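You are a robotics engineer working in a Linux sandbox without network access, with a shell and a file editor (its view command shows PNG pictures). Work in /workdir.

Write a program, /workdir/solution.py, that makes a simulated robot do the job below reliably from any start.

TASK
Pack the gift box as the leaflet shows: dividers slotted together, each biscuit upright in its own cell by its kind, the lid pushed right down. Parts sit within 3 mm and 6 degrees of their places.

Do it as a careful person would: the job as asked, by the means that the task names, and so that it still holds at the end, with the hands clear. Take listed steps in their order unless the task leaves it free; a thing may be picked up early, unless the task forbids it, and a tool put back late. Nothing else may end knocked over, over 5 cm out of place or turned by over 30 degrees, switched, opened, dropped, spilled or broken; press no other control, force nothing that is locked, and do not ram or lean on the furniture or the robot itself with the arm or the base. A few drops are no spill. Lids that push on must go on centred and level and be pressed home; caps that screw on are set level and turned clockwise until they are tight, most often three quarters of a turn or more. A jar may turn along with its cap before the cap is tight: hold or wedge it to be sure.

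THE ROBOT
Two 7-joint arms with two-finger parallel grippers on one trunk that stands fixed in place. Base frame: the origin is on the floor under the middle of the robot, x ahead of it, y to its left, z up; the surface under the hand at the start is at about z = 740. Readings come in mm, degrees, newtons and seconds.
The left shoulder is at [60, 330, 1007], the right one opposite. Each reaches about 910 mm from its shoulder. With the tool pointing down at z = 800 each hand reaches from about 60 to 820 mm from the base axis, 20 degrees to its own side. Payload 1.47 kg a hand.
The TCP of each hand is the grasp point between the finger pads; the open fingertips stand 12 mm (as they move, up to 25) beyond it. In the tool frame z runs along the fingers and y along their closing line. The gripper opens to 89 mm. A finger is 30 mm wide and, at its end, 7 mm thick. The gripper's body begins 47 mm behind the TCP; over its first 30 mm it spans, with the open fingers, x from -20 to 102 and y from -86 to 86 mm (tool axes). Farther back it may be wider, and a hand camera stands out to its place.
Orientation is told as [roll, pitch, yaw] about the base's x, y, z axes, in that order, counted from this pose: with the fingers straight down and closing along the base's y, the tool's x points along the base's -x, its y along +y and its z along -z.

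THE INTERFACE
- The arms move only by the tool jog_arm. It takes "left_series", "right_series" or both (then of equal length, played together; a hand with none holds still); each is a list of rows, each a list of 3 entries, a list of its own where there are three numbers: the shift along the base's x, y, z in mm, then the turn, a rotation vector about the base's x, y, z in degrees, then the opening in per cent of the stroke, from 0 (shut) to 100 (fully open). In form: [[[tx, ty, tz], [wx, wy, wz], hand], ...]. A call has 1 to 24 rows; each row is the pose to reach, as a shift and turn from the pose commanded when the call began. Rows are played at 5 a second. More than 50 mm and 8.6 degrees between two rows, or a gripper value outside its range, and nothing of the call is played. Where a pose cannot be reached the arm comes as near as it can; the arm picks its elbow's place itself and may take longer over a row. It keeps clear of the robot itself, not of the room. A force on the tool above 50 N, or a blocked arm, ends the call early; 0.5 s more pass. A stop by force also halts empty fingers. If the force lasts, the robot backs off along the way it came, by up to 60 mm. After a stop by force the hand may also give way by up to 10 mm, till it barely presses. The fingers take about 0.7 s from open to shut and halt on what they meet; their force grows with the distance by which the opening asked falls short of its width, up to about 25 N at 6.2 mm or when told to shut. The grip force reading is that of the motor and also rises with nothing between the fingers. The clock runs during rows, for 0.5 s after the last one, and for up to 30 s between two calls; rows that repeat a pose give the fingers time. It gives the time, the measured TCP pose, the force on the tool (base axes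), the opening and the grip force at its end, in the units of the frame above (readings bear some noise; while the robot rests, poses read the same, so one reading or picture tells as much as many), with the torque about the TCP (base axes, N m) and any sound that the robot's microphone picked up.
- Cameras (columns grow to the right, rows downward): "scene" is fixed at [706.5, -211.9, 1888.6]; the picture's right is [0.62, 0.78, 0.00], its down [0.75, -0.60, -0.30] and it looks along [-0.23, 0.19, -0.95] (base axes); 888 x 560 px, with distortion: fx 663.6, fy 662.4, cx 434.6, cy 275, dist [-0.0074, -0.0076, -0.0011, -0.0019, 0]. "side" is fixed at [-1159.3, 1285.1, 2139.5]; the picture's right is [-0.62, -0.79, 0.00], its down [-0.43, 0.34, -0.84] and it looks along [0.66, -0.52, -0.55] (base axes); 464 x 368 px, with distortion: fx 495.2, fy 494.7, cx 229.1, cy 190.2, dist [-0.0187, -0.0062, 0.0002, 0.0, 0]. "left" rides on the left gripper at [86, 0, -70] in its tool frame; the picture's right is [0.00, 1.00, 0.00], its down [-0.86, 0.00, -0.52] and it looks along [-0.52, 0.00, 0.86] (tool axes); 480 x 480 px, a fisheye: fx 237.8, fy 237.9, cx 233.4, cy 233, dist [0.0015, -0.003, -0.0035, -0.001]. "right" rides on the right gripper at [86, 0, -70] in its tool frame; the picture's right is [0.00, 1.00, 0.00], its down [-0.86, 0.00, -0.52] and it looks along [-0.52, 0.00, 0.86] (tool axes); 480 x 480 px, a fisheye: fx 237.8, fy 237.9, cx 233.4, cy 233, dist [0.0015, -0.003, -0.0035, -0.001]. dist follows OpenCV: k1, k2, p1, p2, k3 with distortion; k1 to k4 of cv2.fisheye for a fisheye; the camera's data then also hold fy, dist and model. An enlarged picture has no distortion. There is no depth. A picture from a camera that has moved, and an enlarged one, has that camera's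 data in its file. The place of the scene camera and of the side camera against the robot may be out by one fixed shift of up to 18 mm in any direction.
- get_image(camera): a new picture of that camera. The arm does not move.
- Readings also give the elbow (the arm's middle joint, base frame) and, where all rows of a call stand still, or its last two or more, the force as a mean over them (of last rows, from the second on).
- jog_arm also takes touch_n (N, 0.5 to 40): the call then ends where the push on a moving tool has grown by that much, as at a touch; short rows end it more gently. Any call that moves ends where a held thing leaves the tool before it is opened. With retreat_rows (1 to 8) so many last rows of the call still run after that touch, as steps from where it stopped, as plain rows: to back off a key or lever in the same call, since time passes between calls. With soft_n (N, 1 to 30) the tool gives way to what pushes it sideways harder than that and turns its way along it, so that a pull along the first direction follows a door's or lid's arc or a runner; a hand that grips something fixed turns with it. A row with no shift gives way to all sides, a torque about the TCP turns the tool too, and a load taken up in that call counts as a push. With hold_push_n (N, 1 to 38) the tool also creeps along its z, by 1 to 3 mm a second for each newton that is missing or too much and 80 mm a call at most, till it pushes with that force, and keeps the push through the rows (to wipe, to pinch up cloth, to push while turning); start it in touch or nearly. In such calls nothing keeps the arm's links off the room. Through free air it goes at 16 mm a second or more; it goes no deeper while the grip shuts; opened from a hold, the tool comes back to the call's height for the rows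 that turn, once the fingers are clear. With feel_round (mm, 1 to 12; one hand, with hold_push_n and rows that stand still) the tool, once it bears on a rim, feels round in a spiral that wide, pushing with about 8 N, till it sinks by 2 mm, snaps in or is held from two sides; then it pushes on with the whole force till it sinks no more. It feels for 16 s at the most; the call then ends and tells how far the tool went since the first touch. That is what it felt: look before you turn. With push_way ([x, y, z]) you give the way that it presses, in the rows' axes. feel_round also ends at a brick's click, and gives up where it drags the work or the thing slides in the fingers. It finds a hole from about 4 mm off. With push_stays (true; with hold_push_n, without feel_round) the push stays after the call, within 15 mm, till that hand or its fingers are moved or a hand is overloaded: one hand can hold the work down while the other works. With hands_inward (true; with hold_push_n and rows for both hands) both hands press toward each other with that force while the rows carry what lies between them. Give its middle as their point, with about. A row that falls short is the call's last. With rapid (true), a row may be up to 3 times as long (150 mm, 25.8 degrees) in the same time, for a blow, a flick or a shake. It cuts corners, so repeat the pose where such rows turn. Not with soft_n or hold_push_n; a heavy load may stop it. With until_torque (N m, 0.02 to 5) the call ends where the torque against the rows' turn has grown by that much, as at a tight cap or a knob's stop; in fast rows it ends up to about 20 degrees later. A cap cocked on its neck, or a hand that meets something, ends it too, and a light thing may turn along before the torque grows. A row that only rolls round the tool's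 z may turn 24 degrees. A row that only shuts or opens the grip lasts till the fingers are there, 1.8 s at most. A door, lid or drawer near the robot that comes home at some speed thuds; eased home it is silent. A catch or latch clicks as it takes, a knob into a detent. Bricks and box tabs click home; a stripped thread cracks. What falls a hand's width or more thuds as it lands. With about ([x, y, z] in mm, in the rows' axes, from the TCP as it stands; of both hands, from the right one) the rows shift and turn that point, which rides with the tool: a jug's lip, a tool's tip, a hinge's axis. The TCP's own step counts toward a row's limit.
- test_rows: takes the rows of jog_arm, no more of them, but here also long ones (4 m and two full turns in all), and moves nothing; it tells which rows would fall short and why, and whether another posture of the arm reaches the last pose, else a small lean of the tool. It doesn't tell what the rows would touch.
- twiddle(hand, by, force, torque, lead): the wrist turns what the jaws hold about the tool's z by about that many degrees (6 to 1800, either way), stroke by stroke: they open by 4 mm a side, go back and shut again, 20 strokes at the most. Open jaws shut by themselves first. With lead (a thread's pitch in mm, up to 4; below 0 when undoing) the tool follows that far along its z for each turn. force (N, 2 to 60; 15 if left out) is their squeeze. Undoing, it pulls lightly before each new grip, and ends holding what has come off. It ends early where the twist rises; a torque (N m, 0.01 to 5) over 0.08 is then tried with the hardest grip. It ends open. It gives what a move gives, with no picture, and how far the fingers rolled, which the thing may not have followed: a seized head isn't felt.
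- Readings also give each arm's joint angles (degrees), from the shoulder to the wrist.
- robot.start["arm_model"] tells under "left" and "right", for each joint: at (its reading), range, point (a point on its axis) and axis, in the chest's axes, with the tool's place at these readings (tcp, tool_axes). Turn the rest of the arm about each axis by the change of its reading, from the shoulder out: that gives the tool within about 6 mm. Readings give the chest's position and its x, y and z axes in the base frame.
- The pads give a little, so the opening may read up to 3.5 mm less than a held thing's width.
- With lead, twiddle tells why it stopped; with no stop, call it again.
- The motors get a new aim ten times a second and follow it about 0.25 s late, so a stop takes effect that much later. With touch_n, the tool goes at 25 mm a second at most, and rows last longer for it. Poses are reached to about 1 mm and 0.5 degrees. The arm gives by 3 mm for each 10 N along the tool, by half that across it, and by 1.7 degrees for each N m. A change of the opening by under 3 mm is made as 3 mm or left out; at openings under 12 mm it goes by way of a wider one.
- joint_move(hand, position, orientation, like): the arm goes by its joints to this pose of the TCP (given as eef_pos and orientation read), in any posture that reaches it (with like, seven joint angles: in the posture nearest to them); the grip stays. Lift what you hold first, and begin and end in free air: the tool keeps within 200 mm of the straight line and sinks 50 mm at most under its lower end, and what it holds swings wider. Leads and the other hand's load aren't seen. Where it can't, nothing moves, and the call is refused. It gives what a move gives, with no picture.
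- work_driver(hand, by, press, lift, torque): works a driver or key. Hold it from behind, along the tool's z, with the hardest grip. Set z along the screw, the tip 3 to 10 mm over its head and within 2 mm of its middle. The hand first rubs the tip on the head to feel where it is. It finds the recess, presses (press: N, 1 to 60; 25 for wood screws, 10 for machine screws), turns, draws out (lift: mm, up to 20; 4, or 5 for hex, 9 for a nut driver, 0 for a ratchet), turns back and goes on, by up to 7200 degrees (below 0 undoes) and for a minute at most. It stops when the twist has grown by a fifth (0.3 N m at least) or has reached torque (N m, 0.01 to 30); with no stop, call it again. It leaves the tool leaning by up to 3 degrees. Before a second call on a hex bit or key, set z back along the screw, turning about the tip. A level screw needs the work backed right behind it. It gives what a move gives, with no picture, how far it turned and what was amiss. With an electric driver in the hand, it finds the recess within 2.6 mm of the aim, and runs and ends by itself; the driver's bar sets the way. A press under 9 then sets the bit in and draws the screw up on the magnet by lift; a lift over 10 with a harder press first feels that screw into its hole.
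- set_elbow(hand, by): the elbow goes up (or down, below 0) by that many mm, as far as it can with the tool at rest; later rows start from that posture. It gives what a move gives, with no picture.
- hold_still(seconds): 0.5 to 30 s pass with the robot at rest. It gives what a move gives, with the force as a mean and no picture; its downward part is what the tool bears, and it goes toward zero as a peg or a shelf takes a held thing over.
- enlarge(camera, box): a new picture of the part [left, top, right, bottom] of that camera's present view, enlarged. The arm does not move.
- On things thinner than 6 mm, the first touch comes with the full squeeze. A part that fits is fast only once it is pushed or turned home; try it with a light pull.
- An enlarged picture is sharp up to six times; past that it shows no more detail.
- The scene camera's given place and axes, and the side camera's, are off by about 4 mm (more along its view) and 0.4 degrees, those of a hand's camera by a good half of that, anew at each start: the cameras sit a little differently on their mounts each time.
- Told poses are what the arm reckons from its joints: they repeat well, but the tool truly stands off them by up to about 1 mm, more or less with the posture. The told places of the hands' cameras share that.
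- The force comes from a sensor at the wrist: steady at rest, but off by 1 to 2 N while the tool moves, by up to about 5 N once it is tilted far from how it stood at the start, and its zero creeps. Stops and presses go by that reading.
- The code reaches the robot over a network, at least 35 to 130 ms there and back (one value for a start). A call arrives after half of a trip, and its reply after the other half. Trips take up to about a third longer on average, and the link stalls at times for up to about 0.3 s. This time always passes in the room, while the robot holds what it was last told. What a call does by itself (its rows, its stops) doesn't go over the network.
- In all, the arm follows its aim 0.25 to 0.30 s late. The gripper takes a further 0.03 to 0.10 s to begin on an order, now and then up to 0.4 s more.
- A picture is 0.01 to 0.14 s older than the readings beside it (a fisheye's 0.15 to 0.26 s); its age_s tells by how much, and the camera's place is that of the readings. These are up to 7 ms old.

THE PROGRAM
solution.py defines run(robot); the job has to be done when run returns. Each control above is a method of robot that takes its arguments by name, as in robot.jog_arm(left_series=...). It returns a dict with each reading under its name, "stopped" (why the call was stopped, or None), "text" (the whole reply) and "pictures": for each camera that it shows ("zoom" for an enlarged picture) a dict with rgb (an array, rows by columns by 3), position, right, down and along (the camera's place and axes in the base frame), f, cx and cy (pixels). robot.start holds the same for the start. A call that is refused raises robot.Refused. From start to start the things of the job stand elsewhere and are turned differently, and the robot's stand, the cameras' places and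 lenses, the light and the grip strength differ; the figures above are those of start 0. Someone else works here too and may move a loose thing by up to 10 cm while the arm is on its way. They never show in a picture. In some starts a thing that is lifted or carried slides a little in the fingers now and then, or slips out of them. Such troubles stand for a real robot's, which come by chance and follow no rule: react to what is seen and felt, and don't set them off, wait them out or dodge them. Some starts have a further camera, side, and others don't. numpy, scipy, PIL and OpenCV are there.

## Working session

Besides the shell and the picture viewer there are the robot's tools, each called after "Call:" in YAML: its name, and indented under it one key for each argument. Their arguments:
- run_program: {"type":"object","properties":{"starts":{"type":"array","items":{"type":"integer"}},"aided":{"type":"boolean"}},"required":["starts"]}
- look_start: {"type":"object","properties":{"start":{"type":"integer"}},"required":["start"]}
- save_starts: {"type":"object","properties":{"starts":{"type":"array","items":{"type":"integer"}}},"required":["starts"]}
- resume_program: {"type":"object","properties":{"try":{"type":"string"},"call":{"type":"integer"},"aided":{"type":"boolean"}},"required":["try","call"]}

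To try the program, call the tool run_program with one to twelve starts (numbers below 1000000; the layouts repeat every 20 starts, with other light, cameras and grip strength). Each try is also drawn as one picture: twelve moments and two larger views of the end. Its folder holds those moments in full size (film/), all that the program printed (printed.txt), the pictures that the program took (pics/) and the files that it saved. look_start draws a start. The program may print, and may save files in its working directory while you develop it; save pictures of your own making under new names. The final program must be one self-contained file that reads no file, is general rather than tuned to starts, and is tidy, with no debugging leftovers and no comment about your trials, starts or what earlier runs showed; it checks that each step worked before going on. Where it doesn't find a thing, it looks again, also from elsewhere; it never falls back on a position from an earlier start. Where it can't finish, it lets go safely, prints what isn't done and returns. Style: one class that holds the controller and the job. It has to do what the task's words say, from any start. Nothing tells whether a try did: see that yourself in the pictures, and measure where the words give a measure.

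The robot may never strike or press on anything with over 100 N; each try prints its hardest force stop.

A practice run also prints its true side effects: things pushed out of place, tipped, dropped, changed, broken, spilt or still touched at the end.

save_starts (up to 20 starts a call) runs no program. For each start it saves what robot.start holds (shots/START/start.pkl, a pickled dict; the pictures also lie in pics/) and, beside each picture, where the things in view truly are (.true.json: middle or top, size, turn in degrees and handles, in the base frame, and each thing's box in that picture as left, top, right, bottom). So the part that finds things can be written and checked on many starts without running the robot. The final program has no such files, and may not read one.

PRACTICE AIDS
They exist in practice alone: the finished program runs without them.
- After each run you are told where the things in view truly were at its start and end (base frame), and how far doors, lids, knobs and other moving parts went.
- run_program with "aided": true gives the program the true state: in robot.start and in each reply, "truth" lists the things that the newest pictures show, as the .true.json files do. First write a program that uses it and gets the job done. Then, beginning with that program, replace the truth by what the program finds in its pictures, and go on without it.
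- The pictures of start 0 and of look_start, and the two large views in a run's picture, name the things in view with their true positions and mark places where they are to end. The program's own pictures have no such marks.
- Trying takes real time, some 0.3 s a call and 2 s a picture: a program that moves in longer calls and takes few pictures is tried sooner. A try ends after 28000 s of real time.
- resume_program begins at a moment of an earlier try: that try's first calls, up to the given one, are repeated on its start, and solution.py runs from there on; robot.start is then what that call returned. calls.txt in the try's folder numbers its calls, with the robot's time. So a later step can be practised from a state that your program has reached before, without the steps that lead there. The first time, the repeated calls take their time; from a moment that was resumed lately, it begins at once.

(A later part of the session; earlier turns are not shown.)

Call:
resume_program:
  try: "005_start0"
  call: 119
  aided: true

```text
start 0: the program ran to its end; ended at 341 s after 161 calls; force stops 1, the hardest at 50 N; side effects: none; picture: runs/009_start0/film.png
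truly, at the start (base frame, mm): gift box middle [531.0, 58.0, 761.0], turned 41.0 degrees; long divider middle [297.0, -251.0, 762.0], turned -90.0 degrees; long divider middle [328.0, -252.0, 762.0], turned -90.0 degrees; short divider middle [359.0, -252.0, 762.0], turned -90.0 degrees; short divider middle [390.0, -252.0, 762.0], turned -90.0 degrees; short divider middle [421.0, -252.0, 762.0], turned -90.0 degrees; chocolate sandwich biscuit middle [336.0, 472.0, 766.0], turned -41.0 degrees; vanilla sandwich biscuit middle [351.0, 364.0, 766.0], turned 112.0 degrees; pistachio sandwich biscuit middle [349.0, 279.0, 766.0], turned 135.0 degrees; chocolate sandwich biscuit middle [429.0, 447.0, 766.0], turned 158.0 degrees; vanilla sandwich biscuit middle [427.0, 362.0, 766.0], turned -179.0 degrees; pistachio sandwich biscuit middle [424.0, 245.0, 766.0], turned 53.0 degrees; pistachio sandwich biscuit middle [515.0, 246.0, 766.0], turned 170.0 degrees; vanilla sandwich biscuit middle [503.0, 360.0, 766.0], turned -110.0 degrees; chocolate sandwich biscuit middle [505.0, 445.0, 766.0], turned -87.0 degrees; pistachio sandwich biscuit middle [593.0, 270.0, 766.0], turned -37.0 degrees
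truly, at the end (base frame, mm): gift box middle [531.0, 58.0, 761.0], turned 41.0 degrees; long divider middle [514.0, 78.0, 756.0], turned -139.0 degrees; long divider middle [548.0, 39.0, 756.0], turned -139.0 degrees; short divider middle [570.0, 93.0, 756.0], turned -49.0 degrees; short divider middle [532.0, 59.0, 756.0], turned -49.0 degrees; short divider middle [491.0, 24.0, 756.0], turned -49.0 degrees; chocolate sandwich biscuit middle [554.0, 148.0, 760.0], turned -61.0 degrees; vanilla sandwich biscuit middle [588.0, 108.0, 760.0], turned 87.0 degrees; pistachio sandwich biscuit middle [477.0, 81.0, 760.0], turned -163.0 degrees; chocolate sandwich biscuit middle [440.0, 47.0, 760.0], turned 127.0 degrees; vanilla sandwich biscuit middle [516.0, 114.0, 760.0], turned -123.0 degrees; pistachio sandwich biscuit middle [582.0, 37.0, 760.0], turned 117.0 degrees; pistachio sandwich biscuit middle [511.0, 44.0, 760.0], turned 153.0 degrees; vanilla sandwich biscuit middle [544.0, 4.0, 760.0], turned -49.0 degrees; chocolate sandwich biscuit middle [510.0, -31.0, 760.0], turned -33.0 degrees; pistachio sandwich biscuit middle [550.0, 76.0, 760.0], turned -63.0 degrees
94 52.1  20.  ] 0
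vani [75.22 -0.39 20.  ] 0
pist [-26.13  52.32  20.  ] 0
choc [-76.36  51.06  20.  ] 0
vani [24.95 51.5  20.  ] 0
pist [ 23.98 -49.91  20.  ] 0
pist [-24.87   2.08  20.  ] 0
vani [-26.35 -49.75  20.  ] 0
choc [-74.98 -53.73  20.  ] 0
pist [25.55  0.51 20.  ] 0
go left 3.3 turn 19 j7 -132 [-9.0, -28.9, -2.7, 138.5, -1.3, 70.6, -130.9] [-1.3  0.7 -0.1] [ 0.17 -0.1  -0.  ]
go right 7.1 turn 199 j7 -80 [-12.4, 9.7, 22.4, 121.0, -5.0, 49.9, -76.9] [-0.3 -0.2 -0.6] [ 0.1  0.2 -0.1]
bow t 316.0 pos [540.4, -252.4, 800.6] ori [-0.2, -0.2, -90.3] F [0.0, 0.0, 0.4] M [-0.17, -0.12, 0.01] w 18.0 gf 24.5 stop  []
go right 2.8 turn -48 j7 -2 [20.3, 32.7, 25.0, 86.1, -14.7, 64.4, 6.9] [-0.85  1.2  -0.8 ] [ 0.08  0.07 -0.2 ]
lid t 325.1 pos [530.7, 58.9, 842.3] ori [0.1, 0.1, -139.2] F [0.3, 0.2, -0.7] M [-0.05, 0.03, 0.01] w 18.0 gf 24.7 stop  []
lid t 326.1 pos [530.9, 58.8, 840.0] ori [0.1, 0.1, -139.2] F [0.1, 0.2, -0.5] M [-0.04, -0.01, 0.01] w 18.0 gf 24.8 stop  []
lid t 327.1 pos [530.7, 58.9, 837.2] ori [0.1, 0.1, -139.2] F [0.2, 0.2, -0.6] M [-0.06, 0.0, 0.01] w 18.0 gf 25.2 stop  []
lid t 328.1 pos [530.8, 58.7, 835.1] ori [0.1, 0.1, -139.2] F [-0.3, 0.1, -0.5] M [-0.03, -0.06, 0.01] w 18.0 gf 25.2 stop  []
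lid t 329.1 pos [531.0, 59.0, 832.4] ori [0.1, 0.1, -139.2] F [0.0, 0.2, -0.8] M [-0.07, -0.01, 0.01] w 18.0 gf 24.6 stop  []
lid t 330.2 pos [530.9, 59.0, 829.9] ori [0.1, 0.1, -139.2] F [-0.3, 0.3, -0.6] M [-0.07, -0.05, 0.01] w 18.0 gf 24.5 stop  []
lid t 331.2 pos [530.6, 58.8, 827.6] ori [0.1, 0.1, -139.2] F [-0.2, 0.1, -0.5] M [-0.03, -0.05, 0.01] w 18.0 gf 24.7 stop  []
lid t 332.2 pos [530.6, 59.0, 825.0] ori [0.1, 0.1, -139.2] F [-0.1, 0.2, -0.4] M [-0.05, -0.02, 0.01] w 18.0 gf 24.9 stop  []
lid t 333.2 pos [530.5, 58.8, 822.4] ori [0.1, 0.1, -139.2] F [0.1, 0.3, -0.5] M [-0.06, 0.01, 0.0] w 18.0 gf 24.6 stop  []
lid t 334.2 pos [530.6, 59.0, 820.0] ori [0.1, 0.1, -139.2] F [0.1, -0.1, -0.8] M [-0.02, 0.0, 0.02] w 18.0 gf 25.3 stop  []
lid t 335.2 pos [530.6, 58.9, 817.8] ori [0.1, 0.1, -139.2] F [0.0, -0.3, -0.8] M [0.02, -0.02, 0.02] w 18.0 gf 24.8 stop  []
lid t 336.3 pos [530.8, 59.0, 815.0] ori [0.1, 0.1, -139.2] F [-0.1, 0.0, -0.9] M [-0.02, -0.03, 0.01] w 18.0 gf 24.6 stop  []
lid t 337.3 pos [530.7, 58.9, 813.1] ori [0.0, 0.0, -139.2] F [0.2, 0.0, 0.4] M [-0.02, 0.07, -0.01] w 18.0 gf 24.8 stop  []
lid t 338.3 pos [530.8, 59.1, 812.8] ori [0.0, 0.0, -139.2] F [-1.4, -1.8, 5.2] M [-0.08, 0.2, -0.03] w 18.0 gf 24.8 stop  []
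```

```bash
cd /workdir; ls; ls dev runs; cat dev/base2.py; cat dev/vis0.py
```

```text
dev
pics
runs
shots
solution.py
start0
v
dev:
ba_box.py
ba_lid.py
base.py
base2.py
mont.py
pk.py
rect.py
vis0.py

runs:
002_start0
003_start0
004_start0
005_start0
006_start0
007_start0
008_start0
009_start0
import numpy as np, cv2, pickle, time
from scipy.spatial.transform import Rotation as Rot
np.set_printoptions(suppress=True,precision=2,linewidth=200)
R0=np.diag([-1.,1.,-1.])
def pose(p=(0,0,0),R=np.eye(3)):
    T=np.eye(4); T[:3,:3]=R; T[:3,3]=p; return T
def twist(x): return pose(x[:3],Rot.from_rotvec(x[3:6],degrees=True).as_matrix())
def inv(T): return pose(-T[:3,:3].T@T[:3,3],T[:3,:3].T)
def app(T,P): return np.asarray(P,float)@T[:3,:3].T+T[:3,3]
def flat(x,y,z,yaw): return twist([x,y,z,0,0,yaw])
def down(p,yaw): return flat(*p,yaw)@pose(R=R0)
def wrap(a,m=360): return (a+m/2)%m-m/2
class B:
    def __init__(s,robot):
        s.r=robot; s.last=robot.start; s.g={'left':100,'right':100}
    def tcp(s,h): return pose(s.last[h+'_eef_pos'],Rot.from_euler('xyz',s.last[h+'_orientation'],degrees=True).as_matrix()@R0)
    def err(s,h,T):
        C=s.tcp(h); return T[:3,3]-C[:3,3],Rot.from_matrix(T[:3,:3]@C[:3,:3].T).as_rotvec(degrees=True)
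    def shift(s,h,d=(0,0,0),w=(0,0,0),g=None,step=40,hold=0,**kw):
        d=np.array(d,float); w=np.array(w,float)
        if g is not None: s.g[h]=g/0.888
        n=max(1,int(np.ceil(max(np.linalg.norm(d)/step,np.linalg.norm(w)/8)))); k=0
        while k<n:
            m=min(24-hold,n-k)
            rows=[[list(d*i/n),list(w*i/n),min(100,s.g[h])] for i in range(1,m+1)]; rows+=[rows[-1]]*hold
            s.last=s.r.jog_arm(**{h+'_series':rows},**kw); k+=m
            if s.last['stopped']: break
        return s.last
    def move(s,h,T,**kw): return s.shift(h,*s.err(h,T),**kw)
    def settle(s,h,T,n=4,gain=1,v=False):
        for i in range(n+1):
            d,w=s.err(h,T)
            if v: print('   settle',d,w)
            if i==n or (np.abs(d).max()<0.25 and np.abs(w).max()<0.2): break
            s.shift(h,d*gain,w*gain,hold=1)
    def jm(s,h,T):
        sg=1 if h=='right' else -1
        az=np.degrees(np.arctan2(T[1,3]+330*sg,T[0,3]-60)); o=Rot.from_matrix(T[:3,:3]@R0).as_euler('xyz',degrees=True)
        like=[sg*az,20,0,90,0,70,float(np.clip(wrap(sg*(az-180-o[2])),-170,170))]
        t=s.last['time']
        s.last=s.r.joint_move(hand=h,position=list(T[:3,3]),orientation=list(o),like=like)
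        print('jm',round(s.last['time']-t,1),s.last[h+'_joint angles'],*s.err(h,T))
    def grip(s,h,g): return s.shift(h,g=g)
    def save(s,name,r): pickle.dump(dict(r),open(name+'.pkl','wb'))
    def snap(s,h,name):
        r=s.r.get_image(camera=h); s.save(name,r); s.pic=r; return r
    def zat(s,cam,P,half,name):
        c=s.pic['pictures'][cam]; d=np.array(P,float)-c['position']
        x,y,z=d@c['right'],d@c['down'],d@c['along']
        k=np.arctan2(np.hypot(x,y),z)/np.hypot(x,y); u,v=c['cx']+c['f']*k*x,c['cy']+c['f']*k*y
        s.save(name,s.r.enlarge(camera=cam,box=[int(u-half),int(v-half),int(u+half),int(v+half)]))
    def rep(s,h,tag=''):
        r=s.last; print(tag,'t',r['time'],'pos',r[h+'_eef_pos'],'ori',r[h+'_orientation'],'F',r[h+'_force'],'M',r[h+'_moment'],'w',r[h+'_grip_width'],'gf',r[h+'_gripper_force'],'stop',(r['stopped'] or '')[:70],[l for l in r['text'].split('\n') if 'sound' in l or 'heard' in l or 'click' in l or 'thud' in l])
def heading(T): return np.degrees(np.arctan2(-T[0,1],T[1,1]))
def look(p,at,yaw):
    p=np.array(p,float); a=np.array(at,float)-p; a/=np.linalg.norm(a)
    r=np.array([-np.sin(np.radians(yaw)),np.cos(np.radians(yaw)),0]); r-=a*(r@a); r/=np.linalg.norm(r)
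    C=pose(p,np.column_stack([r,np.cross(a,r),a]))
    M=pose([86,0,-70],np.column_stack([[0,1,0],[-.8561,0,-.5168],[-.5168,0,.8561]]))
    return C@inv(M)
def go(s,h,T):
    sg=1 if h=='right' else -1; C=s.tcp(h)
    az=lambda T: np.degrees(np.arctan2(T[1,3]+330*sg,T[0,3]-60))
    j7=wrap(sg*(az(T)-180-heading(T)))
    want=az(T)-az(C)-sg*(j7-s.last[h+'_joint angles'][6])
    turn=want+wrap(heading(T)-heading(C)-want)
    rest=Rot.from_matrix((flat(0,0,0,turn)@C)[:3,:3].T@T[:3,:3]).as_rotvec(degrees=True)
    d=T[:3,3]-C[:3,3]
    n=max(1,int(np.ceil(max(np.linalg.norm(d)/45,(abs(turn)+np.linalg.norm(rest))/8.3))))
    P=[pose(C[:3,3]+d*i/n,(flat(0,0,0,turn*i/n)@C@twist([0,0,0,*(rest*i/n)]))[:3,:3]) for i in range(n+1)]
    t=s.last['time']
    for k in range(0,n,24):
        rows=[[list(Q[:3,3]-P[k][:3,3]),list(Rot.from_matrix(Q[:3,:3]@P[k][:3,:3].T).as_rotvec(degrees=True)),min(100,s.g[h])] for Q in P[k+1:k+25]]
        s.last=s.r.jog_arm(**{h+'_series':rows})
        if s.last['stopped']: print('STOP',s.last['stopped'])
    print('go',h,round(s.last['time']-t,1),'turn',round(turn),'j7',round(j7),s.last[h+'_joint angles'],*s.err(h,T))
B.go=go
import numpy as np, cv2, pickle
from scipy.spatial.transform import Rotation as Rot
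from scipy.optimize import least_squares
def pose(p=(0,0,0),R=np.eye(3)):
    T=np.eye(4); T[:3,:3]=R; T[:3,3]=p; return T
def twist(x): return pose(x[:3],Rot.from_rotvec(x[3:6],degrees=True).as_matrix())
def inv(T): return pose(-T[:3,:3].T@T[:3,3],T[:3,:3].T)
def app(T,P): return np.asarray(P,float)@T[:3,:3].T+T[:3,3]
def flat(x,y,z,yaw): return twist([x,y,z,0,0,yaw])
def mkview(pic):
    R=Rot.from_matrix(np.column_stack([pic['right'],pic['down'],pic['along']])).as_matrix()
    rgb=cv2.GaussianBlur(pic['rgb'].astype(np.float32),(0,0),0.6)
    L=np.log(rgb+6)
    return dict(told=pose(pic['position'],R),rgb=rgb,tint=L[...,0]+L[...,2]-2*L[...,1],f=np.array([pic['f'],pic.get('fy',pic['f'])]),c=np.array([pic['cx'],pic['cy']]),k=pic.get('dist') if pic.get('model')=='fisheye' else None,raw=pic['rgb'])
def proj(v,Q):
    Q=np.asarray(Q,float)
    if v['k'] is None: return Q[...,:2]/Q[...,2:]*v['f']+v['c']
    r=np.linalg.norm(Q[...,:2],axis=-1)+1e-9; t=np.arctan2(r,Q[...,2]); k=v['k']
    td=t*(1+t**2*(k[0]+t**2*(k[1]+t**2*(k[2]+t**2*k[3]))))
    return Q[...,:2]*(td/r)[...,None]*v['f']+v['c']
def rays(v,uv):
    m=(np.asarray(uv,float)-v['c'])/v['f']
    if v['k'] is None:
        d=np.concatenate([m,np.ones(m.shape[:-1]+(1,))],-1); return d/np.linalg.norm(d,axis=-1,keepdims=True)
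    td=np.linalg.norm(m,axis=-1)+1e-12; t=td.copy(); k=v['k']
    for _ in range(6): t=td/(1+t**2*(k[0]+t**2*(k[1]+t**2*(k[2]+t**2*k[3]))))
    return np.concatenate([m*(np.sin(t)/td)[...,None],np.cos(t)[...,None]],-1)
def samp(img,uv):
    uv=np.asarray(uv,np.float32); s=uv.shape[:-1]
    m=uv.reshape(-1,s[-1],2) if len(s)>1 else uv[None]
    o=cv2.remap(img,m,None,cv2.INTER_CUBIC,borderMode=cv2.BORDER_REPLICATE)
    return o.reshape(s+img.shape[2:])
def find_edges(v,C,P,D,N,reach,sign=1,minstep=0.25):
    """C: object->camera; P points, D along, N a direction toward the outside."""
    uv=proj(v,app(C,P)); t=proj(v,app(C,P+D))-uv; t/=np.linalg.norm(t,axis=1,keepdims=True)
    n=np.column_stack([-t[:,1],t[:,0]]); n*=np.sign(((proj(v,app(C,P+N))-uv)*n).sum(1))[:,None]
    s=np.arange(-reach-2,reach+2.01,0.25)
    g=uv[:,None]+n[:,None]*s[None,:,None]
    prof=sum(samp(v['rgb'],g+t[:,None]*a) for a in(-1,0,1))/3
    L=np.log(np.maximum(prof,0)+6); ti=sign*(L[...,0]+L[...,2]-2*L[...,1])
    step=ti[:,2:-14]-ti[:,14:-2]; 
    mg=sign*(prof[...,0]+prof[...,2]-2*prof[...,1]); grad=mg[:,5:-11]-mg[:,11:-5]; ss=s[8:-8]
    k0=np.argmax(step,1); i=np.arange(len(P))
    gm=np.where(np.abs(ss[None]-ss[k0][:,None])<=1.5,grad,0)
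    k=np.clip(np.argmax(gm,1),2,len(ss)-3)
    a,b,c=grad[i,k-2],grad[i,k],grad[i,k+2]
    ok=(step[i,k0]>minstep)&(b>=a)&(b>=c)&(np.linalg.norm(uv-v['c'],axis=1)<(235 if v['k'] is not None else 1e9))&(uv>2).all(1)&(uv<477).all(1)
    off=ss[k]+0.5*np.clip(0.5*(a-c)/np.minimum(a-2*b+c,-1e-6),-1,1)
    return uv+n*off[:,None],ok,n
def resid(C,P,D,ray):
    n=np.cross(app(C,P),D@C[:3,:3].T); n/=np.linalg.norm(n,axis=1,keepdims=True)
    return (n*ray).sum(1)*238
def load(f):
    r=pickle.load(open(f,'rb')); return mkview(list(r['pictures'].values())[0])
```

```bash
cd /workdir; cat solution.py | tail -90; grep -n -i "stop" runs/009_start0/printed.txt | head; ls runs/009_start0
```

```text
    def settle(s,h,T,n=4,gain=1,v=False):
        for i in range(n+1):
            d,w=s.err(h,T)
            if v: print('   settle',d,w)
            if i==n or (np.abs(d).max()<0.25 and np.abs(w).max()<0.2): break
            s.shift(h,d*gain,w*gain,hold=1)
    def jm(s,h,T):
        sg=1 if h=='right' else -1
        az=np.degrees(np.arctan2(T[1,3]+330*sg,T[0,3]-60)); o=Rot.from_matrix(T[:3,:3]@R0).as_euler('xyz',degrees=True)
        like=[sg*az,20,0,90,0,70,float(np.clip(wrap(sg*(az-180-o[2])),-170,170))]
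        t=s.last['time']
        s.last=s.r.joint_move(hand=h,position=list(T[:3,3]),orientation=list(o),like=like)
        print('jm',round(s.last['time']-t,1),s.last[h+'_joint angles'],*s.err(h,T))
    def grip(s,h,g): return s.shift(h,g=g)
    def save(s,name,r): pickle.dump(dict(r),open(name+'.pkl','wb'))
    def snap(s,h,name):
        r=s.r.get_image(camera=h); s.save(name,r); s.pic=r; return r
    def zat(s,cam,P,half,name):
        c=s.pic['pictures'][cam]; d=np.array(P,float)-c['position']
        x,y,z=d@c['right'],d@c['down'],d@c['along']
        k=np.arctan2(np.hypot(x,y),z)/np.hypot(x,y); u,v=c['cx']+c['f']*k*x,c['cy']+c['f']*k*y
        s.save(name,s.r.enlarge(camera=cam,box=[int(u-half),int(v-half),int(u+half),int(v+half)]))
    def rep(s,h,tag=''):
        r=s.last; print(tag,'t',r['time'],'pos',r[h+'_eef_pos'],'ori',r[h+'_orientation'],'F',r[h+'_force'],'M',r[h+'_moment'],'w',r[h+'_grip_width'],'gf',r[h+'_gripper_force'],'stop',(r['stopped'] or '')[:70],[l for l in r['text'].split('\n') if 'sound' in l or 'heard' in l or 'click' in l or 'thud' in l])
def heading(T): return np.degrees(np.arctan2(-T[0,1],T[1,1]))
def look(p,at,yaw):
    p=np.array(p,float); a=np.array(at,float)-p; a/=np.linalg.norm(a)
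    r=np.array([-np.sin(np.radians(yaw)),np.cos(np.radians(yaw)),0]); r-=a*(r@a); r/=np.linalg.norm(r)
    C=pose(p,np.column_stack([r,np.cross(a,r),a]))
    M=pose([86,0,-70],np.column_stack([[0,1,0],[-.8561,0,-.5168],[-.5168,0,.8561]]))
    return C@inv(M)
def go(s,h,T):
    sg=1 if h=='right' else -1; C=s.tcp(h)
    az=lambda T: np.degrees(np.arctan2(T[1,3]+330*sg,T[0,3]-60))
    j7=wrap(sg*(az(T)-180-heading(T)))
    want=az(T)-az(C)-sg*(j7-s.last[h+'_joint angles'][6])
    turn=want+wrap(heading(T)-heading(C)-want)
    rest=Rot.from_matrix((flat(0,0,0,turn)@C)[:3,:3].T@T[:3,:3]).as_rotvec(degrees=True)
    d=T[:3,3]-C[:3,3]
    n=max(1,int(np.ceil(max(np.linalg.norm(d)/45,(abs(turn)+np.linalg.norm(rest))/8.3))))
    P=[pose(C[:3,3]+d*i/n,(flat(0,0,0,turn*i/n)@C@twist([0,0,0,*(rest*i/n)]))[:3,:3]) for i in range(n+1)]
    t=s.last['time']
    for k in range(0,n,24):
        rows=[[list(Q[:3,3]-P[k][:3,3]),list(Rot.from_matrix(Q[:3,:3]@P[k][:3,:3].T).as_rotvec(degrees=True)),min(100,s.g[h])] for Q in P[k+1:k+25]]
        s.last=s.r.jog_arm(**{h+'_series':rows})
        if s.last['stopped']: print('STOP',s.last['stopped'])
    print('go',h,round(s.last['time']-t,1),'turn',round(turn),'j7',round(j7),s.last[h+'_joint angles'],*s.err(h,T))
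B.go=go
def run(robot):
    b=B(robot); h='left'
    b.g['right']=16/.888
    b.go('right',down([380,-400,1000],-60))
    BOX=flat(529.5,59,740,41.1); TB=flat(531.1,58.8,740,41.15)
    bis={'c':[(336,472),(429,447),(505,445)],'v':[(351,364),(427,362),(503,360)],'p':[(349,279),(424,245),(515,246),(593,270)]}
    cells={'c':[(76.5,51,0),(-76.5,51,0),(-76.5,-51,90)],'v':[(76.5,0,0),(25.5,51,90),(-25.5,-51,90)],'p':[(-25.5,51,90),(25.5,-51,90),(-25.5,0,0),(25.5,0,0)]}
    n=0
    b.go('right',look([430,-150,900],[500,60,800],70)); b.grip('right',88)
    for k in 'cvp':
        for (x,y),(u,v,a) in zip(bis[k],cells[k]):
            b.go(h,down([x-1.2,y,860],70)); b.grip(h,56)
            b.move(h,down([x-1.2,y,793],70),step=20); b.grip(h,0); b.rep(h,'grip')
            zg=b.tcp(h)[2,3]
            if n in(0,3,6): b.snap(h,f'g{n}')
            b.shift(h,[0,0,70],step=20)
            p=app(BOX,[u,v,0]); yaw=41.1+a
            if a: yaw=131.1
            b.go(h,down([p[0],p[1],860],yaw))
            T=down([p[0],p[1],825],yaw); b.move(h,T,hold=1)
            if n in(0,3,6,9): b.snap(h,f'h{n}'); b.snap('right',f'r{n}'); b.zat('right',app(b.tcp(h),[0,0,25]),40,f'rz{n}'); b.save(f'T{n}',b.last)
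            z=(783 if k=='c' else 769)+24
            b.move(h,down([p[0],p[1],z],yaw),step=5,touch_n=3); b.rep(h,'low')
            b.grip(h,46); b.rep(h,'open')
            b.shift(h,[0,0,60],step=20)
            r=b.snap(h,f'p{n}'); n+=1
    for t in r['truth']:
        if 'bisc' in t['name']: print(t['name'][:4],app(inv(TB),t['centre']),t['tilt'])
        else: print(t['name'],t['centre'],t['yaw'])
    b.go('left',down([380,400,1000],60))
    h='right'
    b.go(h,down([540.3,-252.6,880],-90.4)); b.grip(h,35)
    T=down([540.3,-252.6,774+2+25],-90.4)
    b.move(h,T@twist([0,0,-30,0,0,0]),hold=1); b.move(h,T); b.grip(h,0); b.rep(h,'bow')
    b.shift(h,[0,0,30],step=10); b.shift(h,[0,0,70])
    b.go(h,down([530.85,58.8,900],41.1-180)); b.shift(h); b.snap(h,'lid0')
    b.move(h,down([530.85,58.8,845],41.1-180),hold=1); b.snap(h,'lid1')
    for i in range(14):
        b.shift(h,[0,0,-2.5],touch_n=25,hold=1); b.rep(h,'lid')
        if b.last['stopped']: break
    b.snap(h,'lid2')
    b.grip(h,40); b.shift(h,[0,0,100]); b.snap(h,'lid3')
4:grip t 156.9 pos [335.5, 472.0, 793.4] ori [0.0, 0.0, 69.9] F [-0.1, 0.0, 0.6] M [0.01, -0.02, 0.01] w 37.2 gf 21.2 stop  []
6:low t 163.8 pos [553.6, 147.8, 806.6] ori [0.1, -0.3, 41.1] F [-0.1, -0.1, 0.2] M [0.01, -0.03, 0.01] w 37.2 gf 21.8 stop  []
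7:open t 164.8 pos [553.6, 147.7, 806.6] ori [0.1, -0.3, 41.1] F [0.0, 0.0, 0.3] M [-0.01, -0.01, 0.01] w 46.0 gf 0.0 stop  []
9:grip t 172.7 pos [428.0, 446.9, 793.2] ori [0.1, 0.1, 70.4] F [-0.1, 0.0, 0.4] M [-0.01, -0.02, 0.01] w 38.8 gf 22.9 stop  []
11:low t 178.9 pos [438.7, 47.4, 807.5] ori [0.0, 0.0, 41.3] F [0.0, 0.1, -0.2] M [-0.03, -0.01, 0.01] w 38.8 gf 23.7 stop  []
12:open t 179.9 pos [438.7, 47.4, 807.6] ori [0.0, 0.0, 41.3] F [0.1, 0.2, 0.1] M [-0.05, 0.01, 0.0] w 45.6 gf 0.0 stop  []
14:grip t 187.6 pos [504.3, 444.5, 792.9] ori [0.2, 0.2, 70.1] F [0.0, 0.1, 0.2] M [-0.02, -0.03, 0.01] w 39.6 gf 24.6 stop  []
16:low t 193.5 pos [509.8, -30.9, 845.8] ori [1.3, 2.0, 131.1] F [-2.0, 14.6, 17.3] M [-1.74, 0.4, -0.3] w 39.6 gf 24.7 stop  []
17:open t 194.6 pos [510.1, -30.9, 845.9] ori [1.2, 2.0, 131.1] F [-2.7, 14.4, 17.8] M [-1.76, 0.4, -0.32] w 46.4 gf 0.0 stop  []
19:grip t 202.8 pos [350.1, 364.8, 793.5] ori [-0.1, 0.2, 69.9] F [-0.1, 0.0, 0.4] M [-0.01, -0.02, 0.01] w 38.0 gf 22.4 stop  []
T0.pkl
T3.pkl
T6.pkl
T9.pkl
calls.txt
film
film.png
g0.pkl
g3.pkl
g6.pkl
h0.pkl
h3.pkl
h6.pkl
h9.pkl
lid0.pkl
lid1.pkl
lid2.pkl
lid3.pkl
p0.pkl
p1.pkl
p2.pkl
p3.pkl
p4.pkl
p5.pkl
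p6.pkl
p7.pkl
p8.pkl
p9.pkl
pics
printed.txt
r0.pkl
r3.pkl
r6.pkl
r9.pkl
rz0.pkl
rz3.pkl
rz6.pkl
rz9.pkl
solution.py
```

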